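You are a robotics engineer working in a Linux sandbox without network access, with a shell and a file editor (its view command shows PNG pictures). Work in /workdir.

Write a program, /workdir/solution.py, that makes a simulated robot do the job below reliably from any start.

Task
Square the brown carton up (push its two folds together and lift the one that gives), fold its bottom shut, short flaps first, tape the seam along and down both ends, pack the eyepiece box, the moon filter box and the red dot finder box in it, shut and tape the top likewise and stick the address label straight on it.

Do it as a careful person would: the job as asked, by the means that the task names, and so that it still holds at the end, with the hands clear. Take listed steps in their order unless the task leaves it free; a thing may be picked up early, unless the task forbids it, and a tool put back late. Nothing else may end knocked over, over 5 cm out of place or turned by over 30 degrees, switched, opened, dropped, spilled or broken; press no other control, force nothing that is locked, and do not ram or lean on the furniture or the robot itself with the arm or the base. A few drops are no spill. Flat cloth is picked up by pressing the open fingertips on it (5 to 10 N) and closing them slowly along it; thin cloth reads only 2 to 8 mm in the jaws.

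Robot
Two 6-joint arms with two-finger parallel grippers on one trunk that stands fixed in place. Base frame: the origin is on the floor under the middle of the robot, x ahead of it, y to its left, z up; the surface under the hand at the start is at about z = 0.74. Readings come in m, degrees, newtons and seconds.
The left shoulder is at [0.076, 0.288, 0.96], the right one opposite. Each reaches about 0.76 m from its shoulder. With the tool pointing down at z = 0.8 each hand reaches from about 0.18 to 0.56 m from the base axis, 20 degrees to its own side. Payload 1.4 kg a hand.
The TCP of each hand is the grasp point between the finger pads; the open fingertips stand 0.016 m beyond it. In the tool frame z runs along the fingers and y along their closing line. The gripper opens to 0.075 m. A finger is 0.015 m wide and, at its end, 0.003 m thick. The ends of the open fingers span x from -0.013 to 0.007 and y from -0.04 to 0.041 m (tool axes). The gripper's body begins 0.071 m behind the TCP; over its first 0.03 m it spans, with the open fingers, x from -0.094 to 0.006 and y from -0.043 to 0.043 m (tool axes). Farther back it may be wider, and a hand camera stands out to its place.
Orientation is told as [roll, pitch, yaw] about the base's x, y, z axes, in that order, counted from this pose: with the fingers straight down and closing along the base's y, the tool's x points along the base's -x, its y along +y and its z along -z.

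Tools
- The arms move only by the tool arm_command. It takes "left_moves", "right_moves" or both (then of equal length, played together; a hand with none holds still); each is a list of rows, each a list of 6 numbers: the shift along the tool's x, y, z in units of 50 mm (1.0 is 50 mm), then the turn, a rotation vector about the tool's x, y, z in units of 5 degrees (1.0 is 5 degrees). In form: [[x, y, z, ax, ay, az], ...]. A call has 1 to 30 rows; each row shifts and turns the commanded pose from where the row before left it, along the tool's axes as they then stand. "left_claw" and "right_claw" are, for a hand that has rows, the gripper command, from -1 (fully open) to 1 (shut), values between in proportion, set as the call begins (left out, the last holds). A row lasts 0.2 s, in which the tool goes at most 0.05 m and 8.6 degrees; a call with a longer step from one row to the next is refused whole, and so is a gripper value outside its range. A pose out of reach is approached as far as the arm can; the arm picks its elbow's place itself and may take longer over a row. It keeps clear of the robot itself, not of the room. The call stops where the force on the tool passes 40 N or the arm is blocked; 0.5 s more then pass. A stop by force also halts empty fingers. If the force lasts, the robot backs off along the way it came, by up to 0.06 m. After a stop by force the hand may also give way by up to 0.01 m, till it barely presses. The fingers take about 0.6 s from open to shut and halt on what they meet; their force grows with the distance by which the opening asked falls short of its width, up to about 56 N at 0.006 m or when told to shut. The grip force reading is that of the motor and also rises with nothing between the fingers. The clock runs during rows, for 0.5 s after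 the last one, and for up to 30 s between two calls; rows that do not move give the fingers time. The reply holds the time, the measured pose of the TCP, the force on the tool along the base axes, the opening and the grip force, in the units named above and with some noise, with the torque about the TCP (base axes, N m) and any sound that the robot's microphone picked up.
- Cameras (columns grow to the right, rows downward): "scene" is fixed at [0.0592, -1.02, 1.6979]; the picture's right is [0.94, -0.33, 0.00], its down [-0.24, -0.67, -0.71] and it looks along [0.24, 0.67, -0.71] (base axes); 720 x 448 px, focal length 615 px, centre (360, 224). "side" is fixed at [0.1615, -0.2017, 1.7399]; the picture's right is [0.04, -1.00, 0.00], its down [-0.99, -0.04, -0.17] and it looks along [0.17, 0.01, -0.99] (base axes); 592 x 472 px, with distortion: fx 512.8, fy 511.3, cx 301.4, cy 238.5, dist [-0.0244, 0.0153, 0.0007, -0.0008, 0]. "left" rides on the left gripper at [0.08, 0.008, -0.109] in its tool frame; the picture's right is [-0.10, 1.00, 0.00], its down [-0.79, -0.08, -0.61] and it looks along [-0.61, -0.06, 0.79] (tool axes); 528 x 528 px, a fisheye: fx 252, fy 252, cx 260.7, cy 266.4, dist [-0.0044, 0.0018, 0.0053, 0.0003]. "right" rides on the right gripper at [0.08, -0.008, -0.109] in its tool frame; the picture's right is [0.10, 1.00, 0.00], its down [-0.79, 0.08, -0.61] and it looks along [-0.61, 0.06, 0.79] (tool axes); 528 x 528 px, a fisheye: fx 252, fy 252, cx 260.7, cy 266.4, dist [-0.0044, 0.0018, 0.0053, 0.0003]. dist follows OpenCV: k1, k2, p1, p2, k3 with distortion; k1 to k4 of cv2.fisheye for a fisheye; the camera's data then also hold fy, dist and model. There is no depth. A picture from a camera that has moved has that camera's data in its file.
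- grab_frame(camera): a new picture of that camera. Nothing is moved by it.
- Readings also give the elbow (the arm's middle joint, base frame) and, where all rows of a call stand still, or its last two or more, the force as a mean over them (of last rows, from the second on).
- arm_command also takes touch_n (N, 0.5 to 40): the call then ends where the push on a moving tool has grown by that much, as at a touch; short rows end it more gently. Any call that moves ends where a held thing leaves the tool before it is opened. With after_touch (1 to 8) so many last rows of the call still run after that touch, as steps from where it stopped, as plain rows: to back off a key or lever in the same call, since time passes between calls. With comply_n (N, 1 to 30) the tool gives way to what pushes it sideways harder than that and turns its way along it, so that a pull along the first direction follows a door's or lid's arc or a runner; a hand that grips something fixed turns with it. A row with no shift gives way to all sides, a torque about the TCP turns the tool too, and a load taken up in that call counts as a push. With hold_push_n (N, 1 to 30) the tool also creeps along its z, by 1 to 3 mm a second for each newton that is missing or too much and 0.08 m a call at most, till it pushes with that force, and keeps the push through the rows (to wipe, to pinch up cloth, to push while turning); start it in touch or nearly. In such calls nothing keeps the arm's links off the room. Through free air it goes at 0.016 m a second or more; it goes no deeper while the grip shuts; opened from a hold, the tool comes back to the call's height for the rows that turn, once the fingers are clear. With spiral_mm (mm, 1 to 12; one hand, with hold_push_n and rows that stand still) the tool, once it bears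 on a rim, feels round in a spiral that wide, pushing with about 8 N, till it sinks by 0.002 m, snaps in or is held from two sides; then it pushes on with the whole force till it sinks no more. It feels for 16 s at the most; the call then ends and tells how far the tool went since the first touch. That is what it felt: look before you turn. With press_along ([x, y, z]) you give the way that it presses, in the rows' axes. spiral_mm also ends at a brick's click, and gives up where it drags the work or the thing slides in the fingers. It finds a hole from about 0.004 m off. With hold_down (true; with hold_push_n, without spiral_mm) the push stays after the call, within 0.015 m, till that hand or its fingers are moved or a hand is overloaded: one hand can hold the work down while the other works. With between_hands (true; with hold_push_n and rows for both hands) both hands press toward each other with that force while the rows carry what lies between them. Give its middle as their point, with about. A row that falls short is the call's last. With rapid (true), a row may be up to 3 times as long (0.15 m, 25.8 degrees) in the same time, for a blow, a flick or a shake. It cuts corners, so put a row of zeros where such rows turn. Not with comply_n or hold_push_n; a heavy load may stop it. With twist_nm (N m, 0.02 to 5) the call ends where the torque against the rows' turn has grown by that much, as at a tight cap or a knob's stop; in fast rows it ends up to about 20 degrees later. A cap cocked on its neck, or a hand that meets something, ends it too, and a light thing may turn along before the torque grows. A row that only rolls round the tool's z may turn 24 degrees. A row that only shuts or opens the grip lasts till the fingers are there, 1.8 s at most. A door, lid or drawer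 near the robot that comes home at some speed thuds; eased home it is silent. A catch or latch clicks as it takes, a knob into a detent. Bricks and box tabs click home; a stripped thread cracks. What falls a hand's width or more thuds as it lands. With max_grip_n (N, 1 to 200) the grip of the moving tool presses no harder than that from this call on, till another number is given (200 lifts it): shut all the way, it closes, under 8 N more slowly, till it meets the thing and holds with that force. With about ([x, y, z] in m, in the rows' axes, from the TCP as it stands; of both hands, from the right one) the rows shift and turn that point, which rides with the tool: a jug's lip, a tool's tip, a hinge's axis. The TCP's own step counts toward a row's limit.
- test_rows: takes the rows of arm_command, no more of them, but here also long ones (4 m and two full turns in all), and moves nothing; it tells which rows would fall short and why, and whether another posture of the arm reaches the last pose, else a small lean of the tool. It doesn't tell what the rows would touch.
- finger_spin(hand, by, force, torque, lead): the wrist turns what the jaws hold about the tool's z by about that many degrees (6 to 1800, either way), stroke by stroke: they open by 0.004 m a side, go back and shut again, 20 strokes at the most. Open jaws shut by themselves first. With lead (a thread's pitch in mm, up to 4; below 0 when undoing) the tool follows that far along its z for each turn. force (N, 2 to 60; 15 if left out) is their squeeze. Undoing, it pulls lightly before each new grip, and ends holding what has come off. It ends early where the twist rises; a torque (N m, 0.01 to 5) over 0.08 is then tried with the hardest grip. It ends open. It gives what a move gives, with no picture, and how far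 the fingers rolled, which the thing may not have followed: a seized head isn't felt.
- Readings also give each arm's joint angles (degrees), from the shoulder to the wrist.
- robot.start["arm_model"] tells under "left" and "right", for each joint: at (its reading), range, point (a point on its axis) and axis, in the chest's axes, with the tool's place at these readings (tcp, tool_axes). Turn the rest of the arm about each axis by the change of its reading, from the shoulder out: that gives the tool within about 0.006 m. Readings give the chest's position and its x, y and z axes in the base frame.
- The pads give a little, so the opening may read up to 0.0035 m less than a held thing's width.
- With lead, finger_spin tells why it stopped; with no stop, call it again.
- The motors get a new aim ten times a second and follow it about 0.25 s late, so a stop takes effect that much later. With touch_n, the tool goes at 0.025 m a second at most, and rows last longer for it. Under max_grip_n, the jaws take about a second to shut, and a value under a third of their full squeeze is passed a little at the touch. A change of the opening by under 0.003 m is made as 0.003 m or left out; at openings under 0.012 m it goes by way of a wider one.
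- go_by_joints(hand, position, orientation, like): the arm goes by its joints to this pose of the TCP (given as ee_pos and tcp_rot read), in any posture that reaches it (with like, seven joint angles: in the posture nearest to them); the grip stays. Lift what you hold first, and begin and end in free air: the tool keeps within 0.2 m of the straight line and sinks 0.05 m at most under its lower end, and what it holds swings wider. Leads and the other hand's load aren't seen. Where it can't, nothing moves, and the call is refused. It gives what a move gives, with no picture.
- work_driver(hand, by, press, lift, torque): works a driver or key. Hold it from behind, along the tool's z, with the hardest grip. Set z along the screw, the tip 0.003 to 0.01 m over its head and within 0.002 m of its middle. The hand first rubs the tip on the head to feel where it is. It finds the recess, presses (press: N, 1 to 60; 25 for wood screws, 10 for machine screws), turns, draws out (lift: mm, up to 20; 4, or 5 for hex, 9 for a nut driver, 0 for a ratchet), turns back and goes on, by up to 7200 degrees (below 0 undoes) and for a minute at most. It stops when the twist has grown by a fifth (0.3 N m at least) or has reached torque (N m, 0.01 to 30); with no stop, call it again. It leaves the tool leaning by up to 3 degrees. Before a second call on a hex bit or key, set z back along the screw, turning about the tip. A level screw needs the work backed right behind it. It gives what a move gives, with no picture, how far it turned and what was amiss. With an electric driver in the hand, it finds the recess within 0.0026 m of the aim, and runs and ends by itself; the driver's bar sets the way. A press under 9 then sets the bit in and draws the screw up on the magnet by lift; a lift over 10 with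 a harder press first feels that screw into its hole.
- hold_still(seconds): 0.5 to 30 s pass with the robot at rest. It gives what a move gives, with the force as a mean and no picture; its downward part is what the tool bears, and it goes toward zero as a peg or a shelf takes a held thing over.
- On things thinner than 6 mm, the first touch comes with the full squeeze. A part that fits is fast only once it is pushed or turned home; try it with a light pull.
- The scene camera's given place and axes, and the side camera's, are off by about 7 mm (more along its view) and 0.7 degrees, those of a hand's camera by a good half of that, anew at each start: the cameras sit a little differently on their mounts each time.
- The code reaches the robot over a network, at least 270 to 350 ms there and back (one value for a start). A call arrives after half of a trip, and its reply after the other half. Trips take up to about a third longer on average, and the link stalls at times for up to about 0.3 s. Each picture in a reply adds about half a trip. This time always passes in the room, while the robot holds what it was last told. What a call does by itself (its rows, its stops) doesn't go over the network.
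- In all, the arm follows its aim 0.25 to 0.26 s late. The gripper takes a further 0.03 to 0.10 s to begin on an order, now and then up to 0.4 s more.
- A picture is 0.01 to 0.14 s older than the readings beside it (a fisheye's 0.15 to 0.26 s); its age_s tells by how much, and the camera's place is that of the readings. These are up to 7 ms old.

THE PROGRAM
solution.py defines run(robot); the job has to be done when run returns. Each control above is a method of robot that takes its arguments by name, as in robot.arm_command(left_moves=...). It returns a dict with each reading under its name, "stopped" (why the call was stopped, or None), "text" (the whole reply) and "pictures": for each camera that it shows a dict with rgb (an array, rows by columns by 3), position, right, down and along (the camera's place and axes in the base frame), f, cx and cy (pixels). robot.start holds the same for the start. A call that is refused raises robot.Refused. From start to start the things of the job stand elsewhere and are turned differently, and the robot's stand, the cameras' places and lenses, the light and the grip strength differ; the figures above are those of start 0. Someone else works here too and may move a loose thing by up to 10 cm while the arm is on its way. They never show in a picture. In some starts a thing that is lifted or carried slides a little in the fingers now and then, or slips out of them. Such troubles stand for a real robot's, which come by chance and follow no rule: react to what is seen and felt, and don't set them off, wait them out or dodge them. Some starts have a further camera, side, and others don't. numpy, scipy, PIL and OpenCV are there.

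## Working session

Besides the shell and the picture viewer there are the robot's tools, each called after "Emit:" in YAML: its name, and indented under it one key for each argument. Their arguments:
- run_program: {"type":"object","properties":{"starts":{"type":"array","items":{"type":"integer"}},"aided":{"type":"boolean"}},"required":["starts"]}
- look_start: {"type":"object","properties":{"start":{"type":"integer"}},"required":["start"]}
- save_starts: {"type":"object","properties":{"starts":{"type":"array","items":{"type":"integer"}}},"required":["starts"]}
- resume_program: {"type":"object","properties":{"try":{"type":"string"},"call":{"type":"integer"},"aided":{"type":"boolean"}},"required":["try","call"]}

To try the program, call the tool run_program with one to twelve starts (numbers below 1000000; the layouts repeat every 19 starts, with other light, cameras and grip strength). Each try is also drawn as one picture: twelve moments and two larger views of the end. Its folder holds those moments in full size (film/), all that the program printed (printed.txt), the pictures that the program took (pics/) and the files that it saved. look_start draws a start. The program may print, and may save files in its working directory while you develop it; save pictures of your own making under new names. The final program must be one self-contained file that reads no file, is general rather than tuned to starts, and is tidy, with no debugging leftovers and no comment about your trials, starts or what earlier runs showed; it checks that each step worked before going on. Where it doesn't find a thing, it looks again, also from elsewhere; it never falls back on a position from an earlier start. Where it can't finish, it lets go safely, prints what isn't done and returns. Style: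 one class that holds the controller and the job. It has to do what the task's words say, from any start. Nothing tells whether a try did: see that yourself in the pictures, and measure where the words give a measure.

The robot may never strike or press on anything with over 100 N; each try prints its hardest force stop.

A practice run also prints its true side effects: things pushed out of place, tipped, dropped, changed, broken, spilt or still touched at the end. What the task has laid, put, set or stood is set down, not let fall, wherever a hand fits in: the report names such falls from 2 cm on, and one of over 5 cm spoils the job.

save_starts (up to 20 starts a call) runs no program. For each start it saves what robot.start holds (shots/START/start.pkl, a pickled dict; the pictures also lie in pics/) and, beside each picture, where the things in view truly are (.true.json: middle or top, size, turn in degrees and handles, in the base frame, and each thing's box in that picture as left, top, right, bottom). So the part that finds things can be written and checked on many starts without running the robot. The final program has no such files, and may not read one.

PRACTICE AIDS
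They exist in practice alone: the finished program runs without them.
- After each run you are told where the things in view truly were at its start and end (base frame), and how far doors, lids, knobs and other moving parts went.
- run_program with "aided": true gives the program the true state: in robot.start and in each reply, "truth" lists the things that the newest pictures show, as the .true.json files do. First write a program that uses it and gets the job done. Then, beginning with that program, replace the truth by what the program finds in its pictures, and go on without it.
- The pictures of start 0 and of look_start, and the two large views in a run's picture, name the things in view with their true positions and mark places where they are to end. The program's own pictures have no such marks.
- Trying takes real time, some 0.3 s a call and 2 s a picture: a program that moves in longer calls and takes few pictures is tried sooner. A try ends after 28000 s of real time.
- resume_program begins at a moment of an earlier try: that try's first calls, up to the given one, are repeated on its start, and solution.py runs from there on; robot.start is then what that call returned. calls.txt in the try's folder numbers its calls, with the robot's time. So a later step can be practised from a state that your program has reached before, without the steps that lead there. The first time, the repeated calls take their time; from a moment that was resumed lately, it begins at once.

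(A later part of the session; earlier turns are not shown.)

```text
truly, at the start (base frame, m): brown carton middle [0.409, -0.209, 0.742], turned -77.0 degrees; eyepiece box middle [0.487, 0.023, 0.771], turned 121.0 degrees; brown carton inside top [0.366, -0.219, 0.818], turned -77.0 degrees; moon filter box middle [0.451, 0.083, 0.761], turned 121.0 degrees; red dot finder box middle [0.415, 0.143, 0.769], turned 121.0 degrees; address label middle [0.626, 0.132, 0.815], turned -101.0 degrees; goods board middle [0.451, 0.083, 0.744], turned 121.0 degrees; brown carton left bottom flap middle [0.32, -0.199, 0.748], turned to 0.0 degrees (shut 90.0, open 0.0); brown carton front bottom flap middle [0.323, -0.229, 0.742], turned to 0.0 degrees (shut 90.0, open 0.0); brown carton left wall middle [0.403, -0.18, 0.748], turned to 2.0 degrees (shut 90.0, open 0.0); brown carton left top flap middle [0.485, -0.161, 0.748], turned to 0.0 degrees (shut 90.0, open 0.0); brown carton back bottom flap middle [0.356, -0.375, 0.751], turned to 0.0 degrees (shut 90.0, open 0.0); brown carton front top flap middle [0.496, -0.19, 0.742], turned to 0.0 degrees (shut 90.0, open 0.0); brown carton back wall middle [0.443, -0.356, 0.751], turned to 178.0 degrees (shut 90.0, open 0.0); brown carton right wall middle [0.449, -0.385, 0.744], turned to 2.0 degrees (shut 90.0, open 0.0); label feeder middle [0.651, 0.127, 0.777], turned -101.0 degrees
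truly, at the end (base frame, m): brown carton middle [0.49, -0.159, 0.792], turned -59.0 degrees; eyepiece box middle [0.404, -0.205, 0.765], turned -62.0 degrees; brown carton inside top [0.424, -0.199, 0.748], turned -59.0 degrees; moon filter box middle [0.42, -0.27, 0.76], turned 116.0 degrees; red dot finder box middle [0.411, -0.213, 0.807], turned 119.0 degrees; address label middle [0.41, -0.212, 0.845], turned -148.0 degrees; brown carton back top flap middle [0.392, -0.221, 0.843], turned to 90.2 degrees (shut 90.0, open 0.0); brown carton right top flap middle [0.459, -0.259, 0.839], turned to 89.9 degrees (shut 90.0, open 0.0); brown carton back wall middle [0.359, -0.24, 0.792], turned to 91.2 degrees (shut 90.0, open 0.0); brown carton right wall middle [0.479, -0.292, 0.792], turned to 88.8 degrees (shut 90.0, open 0.0); brown carton front top flap middle [0.457, -0.179, 0.843], turned to 90.2 degrees (shut 90.0, open 0.0); brown carton left top flap middle [0.39, -0.141, 0.839], turned to 90.3 degrees (shut 90.0, open 0.0); brown carton back bottom flap middle [0.392, -0.221, 0.742], turned to 90.0 degrees (shut 90.0, open 0.0); goods board middle [0.451, 0.083, 0.744], turned 121.0 degrees; red tape gun middle [0.518, -0.509, 0.769], turned -11.0 degrees; brown carton left wall middle [0.369, -0.108, 0.792], turned to 88.8 degrees (shut 90.0, open 0.0)
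truly, parts that move: brown carton left bottom flap turns from 90 (shut) to 0 (open) degrees: 0 at the start, -0.5 to 148 on the way, 89.7 at the end; brown carton front bottom flap turns from 90 (shut) to 0 (open) degrees: 0 at the start, -1.8 to 90.3 on the way, 90 at the end; brown carton left wall turns from 90 (shut) to 0 (open) degrees: 2 at the start, 2 to 135 on the way, 88.8 at the end; brown carton left top flap turns from 90 (shut) to 0 (open) degrees: 0 at the start, 0 to 149.7 on the way, 90.3 at the end; brown carton back bottom flap turns from 90 (shut) to 0 (open) degrees: 0 at the start, -3.7 to 90.3 on the way, 90 at the end; brown carton front top flap turns from 90 (shut) to 0 (open) degrees: 0 at the start, -2.4 to 90.3 on the way, 90.2 at the end; brown carton back wall turns from 90 (shut) to 0 (open) degrees: 178 at the start, 45 to 178 on the way, 91.2 at the end; brown carton right wall turns from 90 (shut) to 0 (open) degrees: 2 at the start, 2 to 135 on the way, 88.8 at the end
  label sc0.86 skew 0.6 at -1,15,53 true skew 1.0 z845,846
stage 17 calls 664 cpu 161 wall 1674

start 230: the program ran to its end; ended at 824 s after 358 calls; force stops 1, the hardest at 40 N; side effects: none; picture: runs/088_start230/film.png
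truly, at the start (base frame, m): brown carton middle [0.363, -0.044, 0.742], turned -88.0 degrees; eyepiece box middle [0.427, 0.162, 0.771], turned 168.0 degrees; brown carton inside top [0.318, -0.045, 0.818], turned -88.0 degrees; moon filter box middle [0.358, 0.176, 0.761], turned 168.0 degrees; red dot finder box middle [0.29, 0.19, 0.769], turned 168.0 degrees; address label middle [0.543, 0.246, 0.815], turned -101.0 degrees; brown carton left bottom flap middle [0.277, -0.016, 0.748], turned to 0.0 degrees (shut 90.0, open 0.0); brown carton front bottom flap middle [0.274, -0.047, 0.742], turned to 0.0 degrees (shut 90.0, open 0.0); brown carton left wall middle [0.362, -0.014, 0.748], turned to 2.0 degrees (shut 90.0, open 0.0); brown carton back bottom flap middle [0.278, -0.196, 0.751], turned to 0.0 degrees (shut 90.0, open 0.0); goods board middle [0.358, 0.176, 0.744], turned 168.0 degrees; brown carton back wall middle [0.367, -0.194, 0.751], turned to 178.0 degrees (shut 90.0, open 0.0); brown carton left top flap middle [0.447, -0.011, 0.748], turned to 0.0 degrees (shut 90.0, open 0.0); brown carton right bottom flap middle [0.283, -0.226, 0.744], turned to -0.0 degrees (shut 90.0, open 0.0); brown carton front top flap middle [0.452, -0.041, 0.742], turned to 0.0 degrees (shut 90.0, open 0.0); brown carton right wall middle [0.368, -0.224, 0.744], turned to 2.0 degrees (shut 90.0, open 0.0)
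truly, at the end (base frame, m): brown carton middle [0.323, -0.114, 0.866], turned -49.0 degrees; eyepiece box middle [0.427, 0.162, 0.771], turned 168.0 degrees; brown carton inside top [0.38, -0.064, 0.911], turned -49.0 degrees; moon filter box middle [0.358, 0.176, 0.761], turned 168.0 degrees; red dot finder box middle [0.29, 0.19, 0.769], turned 168.0 degrees; address label middle [0.543, 0.246, 0.815], turned -101.0 degrees; red tape gun middle [0.481, -0.467, 0.767], turned 154.0 degrees; yellow lead middle [0.564, -0.55, 0.743]; yellow plug middle [0.679, -0.516, 0.747], turned -86.0 degrees; red lead middle [0.563, -0.673, 0.743]; yellow plug middle [0.678, -0.58, 0.747], turned -90.0 degrees; red plug middle [0.676, -0.641, 0.747], turned -90.0 degrees; red plug middle [0.676, -0.705, 0.747], turned -90.0 degrees; brown carton left bottom flap middle [0.336, -0.014, 0.915], turned to 88.1 degrees (shut 90.0, open 0.0); green lead middle [0.563, -0.798, 0.743]; brown carton left wall middle [0.311, 0.015, 0.866], turned to 88.5 degrees (shut 90.0, open 0.0)
truly, parts that move: brown carton left bottom flap turns from 90 (shut) to 0 (open) degrees: 0 at the start, 0 to 139.8 on the way, 88.1 at the end; brown carton front bottom flap turns from 90 (shut) to 0 (open) degrees: 0 at the start, -4.8 to 86.3 on the way, 48.5 at the end; brown carton left wall turns from 90 (shut) to 0 (open) degrees: 2 at the start, 2 to 134.3 on the way, 88.5 at the end; brown carton back bottom flap turns from 90 (shut) to 0 (open) degrees: 0 at the start, -5.4 to 90.3 on the way, 49.7 at the end; brown carton back wall turns from 90 (shut) to 0 (open) degrees: 178 at the start, 45.7 to 178 on the way, 91.5 at the end; brown carton left top flap turns from 90 (shut) to 0 (open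) degrees: 0 at the start, 0 to 0 on the way, 0 at the end; brown carton right bottom flap turns from 90 (shut) to 0 (open) degrees: -0 at the start, -0 to 145.6 on the way, 88.1 at the end; brown carton front top flap turns from 90 (shut) to 0 (open) degrees: 0 at the start, -2.5 to 1.7 on the way, 0.4 at the end
Trying to fold the long bottom flaps: a flap is not folded far enough.
   at 152
Trying to tape the bottom: the gun slipped out of the fingers.
   at 213
UNFIN salvage 228 618,-580,792 -47,-19,-49
Trying to tape the bottom: the gun is no longer where it was.
   at 233
UNFIN salvage 248 625,-586,792 -48,-19,-49
Trying to tape the bottom: the gun is no longer where it was.
   at 254
UNFIN salvage 269 629,-579,789 -44,-19,-51
Trying to tape the bottom: the fingers missed the gun.
   at 282
UNFIN salvage 297 608,-580,789 -45,-19,-51
Trying to tape the bottom: the gun is no longer where it was.
   at 303
Trying to tape the bottom: the gun was lost from sight.
   at 336
Trying to tape the bottom: the gun is no longer where it was.
   at 357
UNFINISHED 5 tape the bottom
stage 4 calls 358 cpu 296 wall 1436

start 231: the program ran to its end; ended at 1231 s after 643 calls; force stops 0; side effects: none; picture: runs/088_start231/film.png
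truly, at the start (base frame, m): brown carton middle [0.39, -0.07, 0.742], turned -90.0 degrees; eyepiece box middle [0.328, 0.115, 0.771], turned 93.0 degrees; brown carton inside top [0.345, -0.07, 0.818], turned -90.0 degrees; moon filter box middle [0.325, 0.185, 0.761], turned 93.0 degrees; red dot finder box middle [0.321, 0.255, 0.769], turned 93.0 degrees; address label middle [0.514, 0.21, 0.815], turned -90.0 degrees; goods board middle [0.325, 0.185, 0.744], turned 93.0 degrees; brown carton left bottom flap middle [0.305, -0.04, 0.748], turned to 0.0 degrees (shut 90.0, open 0.0); brown carton front bottom flap middle [0.301, -0.07, 0.742], turned to 0.0 degrees (shut 90.0, open 0.0); brown carton left wall middle [0.39, -0.04, 0.748], turned to 2.0 degrees (shut 90.0, open 0.0); label feeder middle [0.54, 0.21, 0.777], turned -90.0 degrees; brown carton back bottom flap middle [0.301, -0.22, 0.751], turned to 0.0 degrees (shut 90.0, open 0.0); brown carton back wall middle [0.39, -0.22, 0.751], turned to 178.0 degrees (shut 90.0, open 0.0); brown carton right bottom flap middle [0.305, -0.25, 0.744], turned to -0.0 degrees (shut 90.0, open 0.0); brown carton left top flap middle [0.475, -0.04, 0.748], turned to 0.0 degrees (shut 90.0, open 0.0); brown carton front top flap middle [0.479, -0.07, 0.742], turned to 0.0 degrees (shut 90.0, open 0.0)
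truly, at the end (base frame, m): brown carton middle [0.456, -0.063, 0.792], turned -49.0 degrees; eyepiece box middle [0.405, -0.093, 0.767], turned -47.0 degrees; brown carton inside top [0.398, -0.113, 0.748], turned -49.0 degrees; moon filter box middle [0.461, -0.128, 0.76], turned -52.0 degrees; red dot finder box middle [0.406, -0.105, 0.809], turned -46.0 degrees; address label middle [0.373, -0.125, 0.845], turned -140.0 degrees; red tape gun middle [0.411, -0.391, 0.769], turned 0.0 degrees; goods board middle [0.325, 0.185, 0.744], turned 93.0 degrees; brown carton back top flap middle [0.373, -0.143, 0.843], turned to 90.2 degrees (shut 90.0, open 0.0); brown carton right top flap middle [0.444, -0.168, 0.839], turned to 90.0 degrees (shut 90.0, open 0.0); brown carton back wall middle [0.344, -0.168, 0.792], turned to 92.2 degrees (shut 90.0, open 0.0); brown carton right wall middle [0.47, -0.196, 0.792], turned to 87.8 degrees (shut 90.0, open 0.0); label feeder middle [0.54, 0.21, 0.777], turned -90.0 degrees; brown carton front top flap middle [0.427, -0.088, 0.843], turned to 90.3 degrees (shut 90.0, open 0.0); brown carton left top flap middle [0.356, -0.063, 0.836], turned to 94.2 degrees (shut 90.0, open 0.0); brown carton left wall middle [0.33, -0.035, 0.792], turned to 87.8 degrees (shut 90.0, open 0.0)
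truly, parts that move: brown carton left bottom flap turns from 90 (shut) to 0 (open) degrees: 0 at the start, 0 to 150.3 on the way, 89.7 at the end; brown carton front bottom flap turns from 90 (shut) to 0 (open) degrees: 0 at the start, -1.6 to 90.3 on the way, 90 at the end; brown carton left wall turns from 90 (shut) to 0 (open) degrees: 2 at the start, 2 to 135 on the way, 87.8 at the end; brown carton back bottom flap turns from 90 (shut) to 0 (open) degrees: 0 at the start, -9.6 to 90.3 on the way, 90 at the end; brown carton back wall turns from 90 (shut) to 0 (open) degrees: 178 at the start, 45 to 178 on the way, 92.2 at the end; brown carton right bottom flap turns from 90 (shut) to 0 (open) degrees: -0 at the start, -0 to 149.1 on the way, 89.7 at the end; brown carton left top flap turns from 90 (shut) to 0 (open) degrees: 0 at the start, 0 to 155.9 on the way, 94.2 at the end; brown carton front top flap turns from 90 (shut) to 0 (open) degrees: 0 at the start, -2.5 to 90.4 on the way, 90.3 at the end
Trying to lay it down: the carton does not lie yet.
   at 282
  label sc0.92 skew -0.9 at 10,26,53 true skew -1.0 z844,845
stage 17 calls 643 cpu 183 wall 1735

start 232: the program ran to its end; ended at 777 s after 313 calls; force stops 0; side effects: none; picture: runs/088_start232/film.png
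truly, at the start (base frame, m): brown carton middle [0.44, -0.12, 0.742], turned -90.0 degrees; eyepiece box middle [0.439, 0.325, 0.771], turned -99.0 degrees; brown carton inside top [0.395, -0.12, 0.818], turned -90.0 degrees; moon filter box middle [0.428, 0.256, 0.761], turned -99.0 degrees; red dot finder box middle [0.417, 0.187, 0.769], turned -99.0 degrees; address label middle [0.564, 0.16, 0.815], turned -90.0 degrees; brown carton left bottom flap middle [0.355, -0.09, 0.748], turned to 0.0 degrees (shut 90.0, open 0.0); brown carton front bottom flap middle [0.351, -0.12, 0.742], turned to 0.0 degrees (shut 90.0, open 0.0); goods board middle [0.428, 0.256, 0.744], turned -99.0 degrees; brown carton left wall middle [0.44, -0.09, 0.748], turned to 2.0 degrees (shut 90.0, open 0.0); brown carton back bottom flap middle [0.351, -0.27, 0.751], turned to 0.0 degrees (shut 90.0, open 0.0); brown carton right bottom flap middle [0.355, -0.3, 0.744], turned to -0.0 degrees (shut 90.0, open 0.0); brown carton back wall middle [0.44, -0.27, 0.751], turned to 178.0 degrees (shut 90.0, open 0.0); brown carton left top flap middle [0.525, -0.09, 0.748], turned to 0.0 degrees (shut 90.0, open 0.0); brown carton front top flap middle [0.529, -0.12, 0.742], turned to 0.0 degrees (shut 90.0, open 0.0); brown carton right wall middle [0.44, -0.3, 0.744], turned to 2.0 degrees (shut 90.0, open 0.0)
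truly, at the end (base frame, m): eyepiece box middle [0.439, 0.325, 0.771], turned -99.0 degrees; brown carton inside top [0.35, -0.055, 0.911], turned -44.0 degrees; moon filter box middle [0.428, 0.256, 0.761], turned -99.0 degrees; red dot finder box middle [0.417, 0.187, 0.769], turned -99.0 degrees; address label middle [0.564, 0.16, 0.815], turned -90.0 degrees; yellow plug middle [0.727, -0.566, 0.747], turned -90.0 degrees; yellow lead middle [0.613, -0.598, 0.743]; yellow plug middle [0.727, -0.63, 0.747], turned -90.0 degrees; red tape gun middle [0.54, -0.391, 0.767], turned 160.0 degrees; red plug middle [0.726, -0.691, 0.747], turned -90.0 degrees; red lead middle [0.613, -0.723, 0.743]; red plug middle [0.726, -0.755, 0.747], turned -90.0 degrees; brown carton left bottom flap middle [0.302, -0.01, 0.913], turned to 89.9 degrees (shut 90.0, open 0.0); brown carton back bottom flap middle [0.387, -0.025, 0.942], turned to 49.1 degrees (shut 90.0, open 0.0); brown carton left wall middle [0.276, 0.018, 0.866], turned to 87.9 degrees (shut 90.0, open 0.0); brown carton back wall middle [0.407, -0.004, 0.866], turned to 92.1 degrees (shut 90.0, open 0.0)
truly, parts that move: brown carton left bottom flap turns from 90 (shut) to 0 (open) degrees: 0 at the start, 0 to 149.2 on the way, 89.9 at the end; brown carton front bottom flap turns from 90 (shut) to 0 (open) degrees: 0 at the start, -2.8 to 90.2 on the way, 49.9 at the end; brown carton left wall turns from 90 (shut) to 0 (open) degrees: 2 at the start, 2 to 135 on the way, 87.9 at the end; brown carton back bottom flap turns from 90 (shut) to 0 (open) degrees: 0 at the start, -5.8 to 88.4 on the way, 49.1 at the end; brown carton right bottom flap turns from 90 (shut) to 0 (open) degrees: -0 at the start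, -0 to 147.3 on the way, 88.8 at the end; brown carton back wall turns from 90 (shut) to 0 (open) degrees: 178 at the start, 45 to 178 on the way, 92.1 at the end; brown carton left top flap turns from 90 (shut) to 0 (open) degrees: 0 at the start, 0 to 0 on the way, -0 at the end; brown carton front top flap turns from 90 (shut) to 0 (open) degrees: 0 at the start, -0.3 to 2.1 on the way, -0.3 at the end
Trying to tape the bottom: the gun slipped out of the fingers.
   at 192
Trying to tape the bottom: the gun was lost from sight.
   at 213
Trying to tape the bottom: the gun was lost from sight.
   at 232
Trying to tape the bottom: the gun was lost from sight.
   at 251
Trying to tape the bottom: the gun was lost from sight.
   at 270
UNFIN salvage 285 681,-496,789 -34,-21,-89
Trying to tape the bottom: the gun is no longer where it was.
   at 291
UNFIN salvage 306 688,-498,789 -34,-21,-89
Trying to tape the bottom: the gun is no longer where it was.
   at 312
UNFINISHED 5 tape the bottom
stage 4 calls 313 cpu 313 wall 1239
```

```bash
cd /workdir && wc -l src/*.py && cat src/b_things.py
```

```text
   205 src/a_geometry.py
   157 src/b_things.py
   395 src/c_vision.py
   224 src/d_planning.py
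   370 src/e_strokes.py
   364 src/f_control.py
   867 src/g_job.py
  2582 total

# ---------------------------------------------------------------- the things

LENGTH, WIDTH, HEIGHT, FLAP, PLY = 0.21, 0.15, 0.101, 0.075, 0.0035
HINGE, LID = (0.051, 0.047), 0.0527
GOODS = {"eyepiece box": ((0.044, 0.075, 0.044), "blue"),
         "moon filter box": ((0.045, 0.05, 0.025), "green"),
         "red dot finder box": ((0.04, 0.1, 0.04), "orange")}
BOARD = (0.19, 0.12, 0.009)
LABEL = (0.076, 0.114, 0.0006)
BUTT, REEL, ROLLER = vec(-0.14, -0.017, 0), vec(0.036, 0.01, 0), vec(0.1415, -0.05, 0)
FLAT, LEANING, ON_EDGE = (TABLE + 0.029, 0, 0), (TABLE + 0.053, -21, -52), (TABLE + 0.049, -21.3, -90)  # The gun's z, pitch and roll.
GUN_PLATE = block((0.06, -0.022, 0), (0.18, 0.05, 0.058), turn(Z, -10))


@lru_cache(64)
def carton_parts(corner, *flaps):
    """Four walls, four upper flaps and four lower flaps, each four in the order -y, +x, +y, -x."""
    half_side = WIDTH / 2 * heading(corner)
    corners = [x * LENGTH / 2 * X + y * half_side for x, y in ((-1, -1), (1, -1), (1, 1), (-1, 1))]
    parts = [None] * 12
    for i in range(4):
        start, end = corners[i], corners[(i + 1) % 4]
        middle, along, span = (start + end) / 2, unit(end - start), norm(end - start)
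        out = vec(along[1], -along[0], 0)
        parts[i] = block(middle + out * PLY / 2, (span, PLY, HEIGHT), np.column_stack([along, -out, Z]))
        for index, up in ((i, Z), (4 + i, -Z)):
            way, face = up * cos(flaps[index]) - out * sin(flaps[index]), out * cos(flaps[index]) + up * sin(flaps[index])
            parts[4 + index] = block(middle + HINGE[i % 2] * up + FLAP / 2 * way + PLY / 2 * cos(flaps[index]) * out,
                                     (span - 0.008, PLY, FLAP), np.column_stack([along, face, way]))
    return parts


def drum(centre, radius, height, count):
    width = 2 * radius * np.tan(np.pi / 2 / count)
    return [block(centre, (2 * radius, width, height), turn(Z, 180 * i / count)) for i in range(count)]


def solid(*size):
    return [block((0, 0, 0), size)]


@lru_cache
def gun_parts():
    return [block((-0.088, -0.017, 0), (0.128, 0.02, 0.03)), *drum(REEL, 0.052, 0.047, 6),
            *drum(REEL, 0.035, 0.053, 5), block(ROLLER, (0.022, 0.022, 0.052))]


def feeder_parts():
    return [block((0, 0, 0), LABEL), block((0, 0.029, -0.039), (0.117, 0.107, 0.072))]


def sign_parts():
    return [block((0.074, 0, 0.128), (0.002, 0.418, 0.296), turn(Y, 30))]


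def table_parts():
    """The top, from its front corner at the room's wall."""
    return [block((0.4, -0.8, -0.02), (0.8, 1.6, 0.04))]


def wall_parts():
    return [block((0.4, 0.115, 0.5), (1.6, 0.2, 1.4))]


class Thing:
    """Boxes with a state: x, y, z, yaw, pitch, roll and the numbers that its shape depends on."""

    def __init__(self, parts, position, yaw=0, pitch=0, roll=0, shape=(), colour=None):
        self.parts, self.colour = parts, colour
        self.state = vec(*position, yaw, pitch, roll, *shape)

    @property
    def centre(self):
        return self.state[:3].copy()

    @property
    def yaw(self):
        return self.state[3]

    @property
    def axes(self):
        return Rotation.from_euler("ZYX", self.state[3:6], degrees=True).as_matrix()

    @property
    def boxes(self):
        return placed(self.parts(*self.state[6:]), self.centre, self.axes)

    @property
    def face(self):
        """Points on the upper face of its first box, which is the one that has its colour."""
        centre, half, axes = self.boxes[0]
        up = abs(axes[2]).argmax()
        grid = vec(*itertools.product(*[np.linspace(-0.85, 0.85, 6)] * 2, [np.sign(axes[2, up])]))
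        return centre + (np.roll(grid, up - 2, 1) * half) @ axes.T

    @property
    def points(self):
        """Points along its edges."""
        return self.centre + edge_points(self.parts, *self.state[6:]) @ self.axes.T

    def changed(self, index, values):
        other = copy.copy(self)
        other.state = self.state.copy()
        other.state[index] = values
        return other

    def posed(self, centre, axes):
        return self.changed(slice(6), np.r_[centre, Rotation.from_matrix(axes).as_euler("ZYX", degrees=True)])


class Outline:
    """Points along the edges of a thing, which follow it when its state changes."""

    def __init__(self, thing, step):
        boxes, rows = thing.boxes, []
        for (index, box), axis in itertools.product(enumerate(boxes), range(3)):
            count = int(2 * box.half[axis] / step + 0.3)
            along, first, second = np.roll(np.eye(3), -axis, 0)
            for a, b, i in itertools.product((-first, first), (-second, second), range(count)):
                rows.append((index, a + b + along * ((2 * i + 1) / count - 1), along, a, b))
        self.owner = np.array([row[0] for row in rows])
        self.local = np.array([row[1:] for row in rows])
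        points = self.of(thing)[:, 0]
        free = np.all([(self.owner == i) | (distance(points, [box]) > 0.0001) for i, box in enumerate(boxes)], 0)
        self.owner, self.local = self.owner[free], self.local[free]

    def of(self, thing):
        """For each point: its place, the way of its edge and the normals of the two faces that meet there."""
        centres, halves, axes = (np.array(column)[self.owner] for column in zip(*thing.boxes))
        edges = self.local.copy()
        edges[:, 0] *= halves
        edges = edges @ np.swapaxes(axes, 1, 2)
        edges[:, 0] += centres
        return edges


@lru_cache(64)
def edge_points(parts, *shape):
    thing = Thing(parts, (0, 0, 0), shape=shape)
    return Outline(thing, 0.025).of(thing)[:, 0]


def gun_at(x, y, yaw, pose=FLAT):
    return Thing(gun_parts, (x, y, pose[0]), yaw, *pose[1:], colour="red")


def on_edge(gun):
    """The flat gun as it stood on edge, before it fell over."""
    return gun_at(*(gun.centre + 0.07 * heading(gun.yaw + 110))[:2], gun.yaw + 18, ON_EDGE)


def resting(box, size):
    """How a box of this size may rest: on the table or on the board and, if it is a flat one, also on its side."""
    width, length, height = size
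    sizes = [size, ((width + length) / 2, height, (width + length) / 2)][:1 + (height < min(width, length))]
    return [box.changed([2, 6, 7, 8], (TABLE + level + each[2] / 2, *each)) for each in sizes for level in (0, BOARD[2])]
```

```bash
cd /workdir && cat src/f_control.py
```

```text
# ---------------------------------------------------------------- the controller and the job

FAST, STEADY, GENTLE = 0.24, 0.09, 0.045
FLEX = vec(0.18, 0.07, 0.05, 0.07, 0.25, 0.2)  # By this share of its lag a loaded joint stays behind its reading.
JOINT_FRICTION = np.radians([0.22, 0.55, 0.55, 0.45, 0.4, 0.4])
SURVEY = (((0.33, 0.2, 1.02), (0, -10, 0)), ((0.42, 0.25, 0.96), (0, 0, 0)), ((0.4, 0.15, 1.0), (-40, -20, 0)),
          ((0.38, 0.1, 1.0), (-30, -15, 20)), ((0.4, 0.1, 1.0), (-85, -45, 0)))
SIDES = {LEFT: vec(-0.3, 1, 1.1), RIGHT: vec(0.1, -1, 1.1)}
OTHER_SIDES = {LEFT: vec(-0.6, 0.5, 1.3), RIGHT: vec(-0.7, -0.6, 1.2)}
ABOVE = {LEFT: Z, RIGHT: SIDES[RIGHT]}

Load = namedtuple("Load", "name hand origin opening")


class Unfinished(Exception):
    """A step that could not be done."""


class Job:
    def __init__(self, robot):
        self.robot, self.reading = robot, robot.start
        self.calibration = Calibration()
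        self.hands = {name: Hand(name, self.calibration, OPEN) for name in HANDS}
        self.aim = {name: self.read_joints(name) for name in HANDS}
        self.play = {name: np.zeros(6) for name in HANDS}
        self.things = {name: Thing(parts, (0.15, 0.41, TABLE)) for name, parts in (("table", table_parts), ("wall", wall_parts))}
        self.sounds, self.astray, self.load, self.gun_home, self.misses = "", set(), None, None, []
        self.begun, self.failed, self.chosen = (), (), {}
        self.scene_eye = vec(*robot.start["pictures"]["scene"]["position"])

    # ------------------------------------------------------------ moving

    def call(self, control, **arguments):
        try:
            reply = getattr(self.robot, control)(**arguments)
        except self.robot.Refused as refusal:
            raise Unfinished(f"the robot refused {control}: {refusal}") from refusal
        self.reading, self.sounds = {**self.reading, **reply}, self.sounds + reply.get("heard", "")
        return reply

    def read_joints(self, name):
        axes = Rotation.from_euler("xyz", self.reading[f"{name}_tcp_rot"], degrees=True).as_matrix() @ TOOL_DOWN
        return inverse(name, vec(*self.reading[f"{name}_ee_pos"]), axes)

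    def joints(self, name):
        return self.read_joints(name) + self.calibration.offsets(name)

    def arm(self, name):
        return forward(name, self.joints(name))

    def spheres(self, name):
        return self.hands[name].spheres(self.joints(name))

    def boxes(self, *but):
        return TRUNK + [box for name, thing in self.things.items() if name not in but for box in thing.boxes]

    def move(self, paths, speed=FAST, rest=0, **options):
        """Leads the tools straight from one set of joint angles to the next. Returns whether nothing stopped them."""
        if not all(np.isfinite(path).all() for path in paths.values()):
            raise Unfinished("a place is out of reach")
        poses, aims = {}, {}
        for name, path in paths.items():
            aims[name] = [self.aim[name]]
            for order in self.hands[name].order(np.array(path)):
                change = order - aims[name][-1] + self.play[name]
                self.play[name] = np.clip(self.play[name] + 2 * change, -JOINT_FRICTION, JOINT_FRICTION)
                aims[name].append(order + self.play[name])
            poses[name] = forward(name, np.array(aims[name]))
        spin = min(42, 15 + 150 * speed)
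        times = np.max([np.maximum(norm(np.diff(arm.tcp, axis=0)) / speed, apart(arm.axes[1:], arm.axes[:-1]) / spin)
                        for arm in poses.values()], 0)
        times = np.r_[0, np.cumsum(times + 1e-6)]
        ticks = np.r_[np.linspace(0, times[-1], int(times[-1] / 0.2) + 2), [times[-1]] * rest]
        rows = {}
        for name, arm in poses.items():
            tcp, axes = interp1d(times, arm.tcp, axis=0)(ticks), Slerp(times, Rotation.from_matrix(arm.axes))(ticks)
            rows[name] = np.hstack([axes[:-1].inv().apply(np.diff(tcp, axis=0)) / 0.05,
                                    (axes[:-1].inv() * axes[1:]).as_rotvec(degrees=True) / 5])
            self.aim[name] = aims[name][-1]
        for first in range(0, len(ticks) - 1, 30):
            moves = {f"{name}_moves": rows[name][first:first + 30].tolist() for name in paths}
            claws = {f"{name}_claw": 1 if self.hands[name].held else 1 - 2 * self.hands[name].width / OPEN for name in paths}
            reply = self.call("arm_command", **moves, **claws, **options)
            ended = reply["stopped"] or "out of reach" in reply["text"]
            if ended:
                self.astray.update(HANDS if reply["stopped"] else paths)
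                self.aim.update({name: self.read_joints(name) for name in (HANDS if reply["stopped"] else paths)})
            self.check_hold()
            if ended:
                return False
        return True

    def check_hold(self):
        """Ends the step if the load has slipped out of the fingers, and notes that it lies somewhere below them."""
        if self.load and self.reading[f"{self.load.hand}_grip_width"] < self.hands[self.load.hand].width - 0.008:
            (name, hand, origin, opening), self.load = self.load, None
            arm = self.arm(hand)
            self.things[name] = origin.changed(slice(2), (arm.tcp + arm.axes @ self.hands[hand].held.centre)[:2])
            self.hands[hand] = self.hands[hand].set(opening)
            raise Unfinished(f"the {name} slipped out of the fingers")

    def routes(self, goals):
        """Moves that bring the hands to their goals through free air: together if they can, else one by one."""
        boxes = self.boxes()
        for care, order in itertools.product(((0.025, 0.2), (0.008, 0.22), (0.008, 0.4)), itertools.permutations(goals)):
            now, paths = {name: self.joints(name) for name in HANDS}, {}
            for name in order:
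                other = OTHER[name]
                path = route(self.hands[name], now[name], goals[name], boxes, self.hands[other].spheres(now[other]), *care)
                if path is None:
                    break
                paths[name], now[name] = resampled(path, 30), goals[name]
            else:
                if len(paths) == 2:
                    gaps = between_spheres(*(self.hands[name].spheres(path) for name, path in paths.items())).min(1)
                    if gaps.min() > min(0.03, gaps[0] - 0.003, gaps[-1] - 0.003):
                        return [paths]
                return [{name: path} for name, path in paths.items()]
        raise Unfinished("no free way was found for the hands")

    def travel(self, goals, rest=0):
        for _ in range(3):
            if all(self.move({name: path[1:] for name, path in paths.items()}, rest=rest) for paths in self.routes(goals)):
                for name in self.astray & set(goals):  # After a stop the commanded pose is known only roughly.
                    self.astray.remove(name)
                    aim = forward(name, self.aim[name])
                    angles = Rotation.from_matrix(aim.axes @ TOOL_DOWN).as_euler("xyz", degrees=True)
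                    self.call("go_by_joints", hand=name, position=aim.tcp.tolist(), orientation=angles.tolist())
                return
        raise Unfinished("the hands were stopped on their way")

    def plan(self, *reaches, but=(), beside=False):
        """Plans the reaches among all things but the named ones and, if asked, beside the other hand as it stands."""
        parked = [self.spheres(OTHER[reaches[0].hand.name])] if beside else []
        for reach in reaches:
            reach.prefer(self.joints(reach.hand.name))
            reach.shun(self.failed)
        return plan(reaches, self.boxes(*but), parked)

    def approach(self, reaches, rest=0):
        """Brings the hands of planned reaches to their first steps."""
        if any(reach.axes is None for reach in reaches):
            raise Unfinished("the hands cannot get at the work")
        self.hands.update({reach.hand.name: reach.hand for reach in reaches})
        self.travel({reach.hand.name: reach.joints(reach.steps[0])[0] for reach in reaches}, rest)

    def begin(self, *reaches):
        """Begins a piece of work, and keeps its reaches in mind in case it fails."""
        self.begun = reaches
        self.approach(reaches)

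    def where(self, reach, step, flex=0):
        """Where the point is that the hand is to bring to the step."""
        name = reach.hand.name
        arm = forward(name, self.joints(name) - flex * (self.aim[name] - self.read_joints(name)))
        return arm.tcp + reach.working_point(step, arm.axes)

    def follow(self, steps, speed=GENTLE, gain=0.0, rest=0, **options):
        """Takes each reach through its steps; with a gain, makes up for that share of the miss from then on."""
        done = self.move({reach.hand.name: [reach.joints(step)[1] for step in path] for reach, path in steps.items()},
                         speed, rest, **options)
        for reach, path in steps.items():
            reach.bias = np.clip(reach.bias + np.dot(gain, path[-1].point - self.where(reach, path[-1])), -0.03, 0.03)
        return done

    def close_in(self, steps, speed=GENTLE, within=0.0025, blocked=np.inf):
        """Brings each reach to its step in free air and returns the largest miss that is left."""
        for _ in range(3):
            self.follow({reach: [step] for reach, step in steps.items()}, speed, gain=0.8)
            miss = max(norm(step.point - self.where(reach, step)) for reach, step in steps.items())
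            if not within < miss < blocked:
                break
        return miss

    def settle(self, steps, speed=GENTLE):
        if self.close_in(steps, speed) > 0.02:
            raise Unfinished("a hand did not get to its place")

    def feel(self, steps, speed=0.035):
        """Presses on each step's place and, along the force, takes where the hand comes to rest for that place."""
        self.follow({reach: [step] for reach, step in steps.items()}, speed)
        for reach, step in steps.items():
            way = unit(step.force)
            reach.bias = reach.bias + way * dot(self.where(reach, step) - step.point - reach.bias, way)

    def withdraw(self, shifts, speed=0.12):
        """Shifts hands from where they are, with no push left in them, and says whether they got there."""
        goals = {name: inverse(name, self.arm(name).tcp + shift, self.arm(name).axes) for name, shift in shifts.items()}
        paths = {name: [goal] for name, goal in goals.items() if np.isfinite(goal).all()}
        return bool(paths) and (self.move(paths, speed) or self.move(paths, speed)) and len(paths) == len(goals)

    def carry_on(self, reaches, first, last=None, speed=GENTLE, **options):
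        return self.follow({reach: reach.steps[first:last] for reach in reaches}, speed, **options)

    # ------------------------------------------------------------ looking

    def view(self, camera):
        picture = self.call("grab_frame", camera=camera)["pictures"][camera]
        view = View(camera, picture, self.read_joints(camera) if camera in HANDS else None)
        view.readings = {name: (self.hands[name], self.read_joints(name)) for name in HANDS}
        return view

    def sight(self, views):
        sight = Sight(views, self.calibration)
        for view in sight.views:
            spheres = [hand.spheres(joints + self.calibration.offsets(name)) for name, (hand, joints) in view.readings.items()]
            view.mask(*(np.concatenate(column) for column in zip(*spheres)))
        return sight

    def face(self, target, sides, away):
        """Turns the hands' cameras to the target, as nearly as can be from the given sides, and from farther away if they must."""
        line = Rotation.align_vectors([self.scene_eye - target], [X])[0].as_matrix()
        parked = [self.spheres(name) for name in HANDS if name not in sides]
        for farther, clear in ((0, [Box(target + 0.3 * line[:, 0], vec(0.3, 0.04, 0.04), line)]), (0, []), (0.1, []), (0.22, [])):
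            at, reaches = vec(0.04, 0, away + farther), []
            for name, side in sides.items():
                toward = ANY @ unit(vec(0.08, 0, -0.109) - at)
                reaches.append(Reach(self.hands[name], [Step(target)], ANY, 12 * (1 - toward @ unit(side)), at, 0.03))
                reaches[-1].prefer(self.joints(name))
            if plan(reaches, self.boxes() + clear, parked) < FEASIBLE:
                self.approach(reaches, rest=1)
                return

    def look(self, target, sides=SIDES, away=0.21):
        self.face(target, sides, away)
        return self.glance(sides)

    def glance(self, names=HANDS):
        return self.sight([self.view(camera) for camera in (*names, "scene")])

    def find_things(self, sight):
        """Each thing as the pictures show it, with the share of its outline that was found."""
        found = {name: self.find_box(sight, name) for name in GOODS}
        red = sight.spot("red", 0.03, (0.15, -0.7, 0.79), (0.7, -0.25, 0.79))
        for name, guess, spans in (
                ("board", Thing(solid, found["moon filter box"][0].centre * (X + Y) + (TABLE + BOARD[2] / 2) * Z,
                                found["eyepiece box"][0].yaw, shape=BOARD), (0.016, 0.016, 10)),
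                ("gun", gun_at(red[0] + 0.03, red[1], 0), (0.11, 0.06, 30)),
                ("feeder", Thing(feeder_parts, (0.55, 0.18, TABLE + 0.075), -90, colour="white"), (0.15, 0.18, 45)),
                ("sign", Thing(sign_parts, (0.65, -0.15, TABLE), colour="white"), (0.15, 0.2, 0)),
                ("carton", Thing(carton_parts, (0.42, -0.2, GROUND + 0.0026), -80, 0, 90, [2] + [0] * 8), (0.15, 0.15, 30))):
            found[name] = sight.locate([guess], spans, others=[box for thing, _ in found.values() for box in thing.boxes])
        return found

    @staticmethod
    def find_box(sight, name):
        size, colour = GOODS[name]
        z = TABLE + BOARD[2] + size[2] / 2
        place = sight.spot(colour, 0.02, (0.15, -0.15, z), (0.65, 0.5, z))
        return sight.locate([Thing(solid, place, shape=size, colour=colour)], (0.016, 0.016, 90), count=2)

    def find_table(self, sight):
        """Finds the table's front edge and its end at the wall, which lie at about the same distances from the card."""
        table = Thing(table_parts, self.things["sign"].centre + vec(-0.385, 0.64, 0))
        for index in (0, 1):
            table = sight.scan(table, index, table.state[index] + np.arange(-0.06, 0.06, 0.004), self.boxes("table", "wall"))
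        self.things.update(table=table, wall=Thing(wall_parts, table.centre))

    def survey(self):
        """Looks at the table from several places, finds all things and calibrates the arms by what they saw."""
        for shift in (ZERO, vec(-0.04, 0.03, 0.04)):
            views = []
            for position, (yaw, pitch, roll) in SURVEY:
                self.travel({name: inverse(name, (position + shift) * vec(1, side, 1) + 0.07 * (side - 1) * Y,
                                           turn(Z, side * yaw) @ turn(Y, pitch) @ turn(X, side * roll) @ TOOL_DOWN)
                             for name, side in SIDE.items()}, rest=1)
                views += [self.view(name) for name in HANDS]
            for name in HANDS:
                self.calibration.learn_mounting([view for view in views if view.name == name])
            sight = self.sight(views + [self.view("scene")])
            sight.tie()
            found = self.find_things(sight)
            things, scores = sight.fit([thing for thing, _ in found.values()], [ON_TABLE] * len(found),
                                       reaches=(8, 6, 4, 3, 2, 2), keep=True)
            if min(scores) > 0.4:
                sight.teach(self.calibration)
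                self.things.update(zip(found, things))
                self.find_table(sight)
                return
        raise Unfinished("not all things were found on the table")

    def find_carton(self, sight, guesses, spans, scans):
        others, lies, opened = self.boxes("carton", "table"), guesses[0].state[5] > 0, len(guesses) > 1 or guesses[0].state[CORNER] > 15
        spread = np.r_[ON_TABLE + (0, 0, 0.005 * (lies and opened), 0), 0, 0, 5 * opened, [0 if lies else 3] * 8]
        carton, score = sight.locate(guesses, spans, spread, others, 5 if len(guesses) > 1 else 2)
        for index, values in scans:
            other = sight.scan(carton, index, values, others)
            if abs(other.state[index] - carton.state[index]) > 4:
                ((carton,), (score,)), ((other,), (better,)) = (sight.fit([each], [spread], others) for each in (carton, other))
                if better > score + 0.005:
                    carton, score = other, better
        if lies:
            corner = np.clip(carton.state[CORNER], 2, 135)
            carton = carton.changed([2, CORNER], (GROUND + WIDTH / 2 * sin(corner), corner))
        return carton, score

    def track(self, *guesses, scans=(), instead=None, sides=SIDES, away=0.21):
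        """Finds the carton near one of the guesses, or else as it is instead; scans holds (index, values) for unsure angles."""
        self.carton = guesses[0]
        for sides, least, turned in ((sides, 0.46, 35), (OTHER_SIDES, 0.38, 90)):
            sight, fits = self.look(self.carton.centre + 0.03 * Z, sides, away), []
            for spans in ((0.035, 0.035, 10), (0.14, 0.14, turned)):
                fits += [self.find_carton(sight, guesses, spans, scans)] + [self.find_carton(sight, [each], spans, ()) for each in [instead] if each]
                carton, score = max(fits, key=lambda pair: pair[1])
                if score > 0.5:
                    break
            if score > least:
                self.carton = carton
                return sight
        raise Unfinished("the carton was lost from sight")

    def look_around(self, sight, name, spread):
        """Places for a loose thing anywhere around its last one, each with its score."""
        thing, others = self.things[name], self.boxes(name, "table")
        if name in GOODS:
            for guess in resting(thing, GOODS[name][0]):
                found, score = sight.locate([guess], (0.13, 0.13, 90), spread, others, 5)
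                on_board = distance(found.centre * (X + Y) + TABLE * Z, self.things["board"].boxes) < 0.002
                if on_board == (guess.centre[2] - guess.state[8] / 2 > GROUND):
                    yield found, score - 0.05 * (guess.state[8] > GOODS[name][0][2])
            return
        yield sight.locate([thing], (0.13, 0.13, 90), spread, others, 5)
        if name == "gun":
            red = sight.spot("red", 0.03, *(vec(*thing.centre[:2] + reach, TABLE + 0.05) for reach in (-0.25, 0.25)))
            for pose, loose in ((FLAT, 0), (LEANING, 1), (ON_EDGE, 0.3)):
                yield sight.locate([gun_at(*red[:2], 0, pose)], (0.11, 0.11, 180), (0.01, 0.01, 0.008 * loose, 5, 6 * loose, 10 * loose), others, 5)

    def find(self, name, hand):
        """Finds a loose thing anew, near where it was or else anywhere around, and returns the sight of it."""
        own = {hand: SIDES[hand]}
        for sides, away, least in ((own, 0.17, 0.42), (OTHER_SIDES, 0.17, 0.33), (own, 0.33, 0.27), (ABOVE, 0.17, 0.3)):
            thing, spread = self.things[name], ON_TABLE + (0, 0, 0.004 * (name in GOODS and len(sides) > 1), 0)
            sight = self.look(thing.centre, sides, away)
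            fits = [sight.locate([thing], (0.028, 0.028, 25), spread, self.boxes(name, "table"))]
            if fits[0][1] < 0.6:
                fits += self.look_around(sight, name, spread)
            found, score = max(fits, key=lambda pair: pair[1])
            if score > least:
                self.things[name] = found
                if len(sides) > 1 or norm(found.centre - thing.centre) < 0.03:
                    return sight
        raise Unfinished(f"the {name} was lost from sight")

    def aim_at(self, name, reach):
        """Looks at a thing from the first step of the reach, and fits the reach to where its hand sees the thing."""
        self.settle({reach: reach.steps[0]})
        thing, sight, others = self.things[name], self.glance([reach.hand.name]), self.boxes(name, "table")
        found, score = sight.locate([thing], (0.014, 0.014, 6), others=others, count=2)
        if score < 0.45:
            found, score = max((found, score), sight.locate([thing], (0.11, 0.11, 20), others=others), key=lambda pair: pair[1])
        if score < 0.3 or norm(found.centre - thing.centre) > 0.025 or abs(found.yaw - thing.yaw) > 12:
            raise Unfinished(f"the {name} is no longer where it was")
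        reach.move_with(thing, found)
        return found

    @property
    def carton(self):
        return self.things["carton"]

    @carton.setter
    def carton(self, carton):
        self.things["carton"] = carton
```

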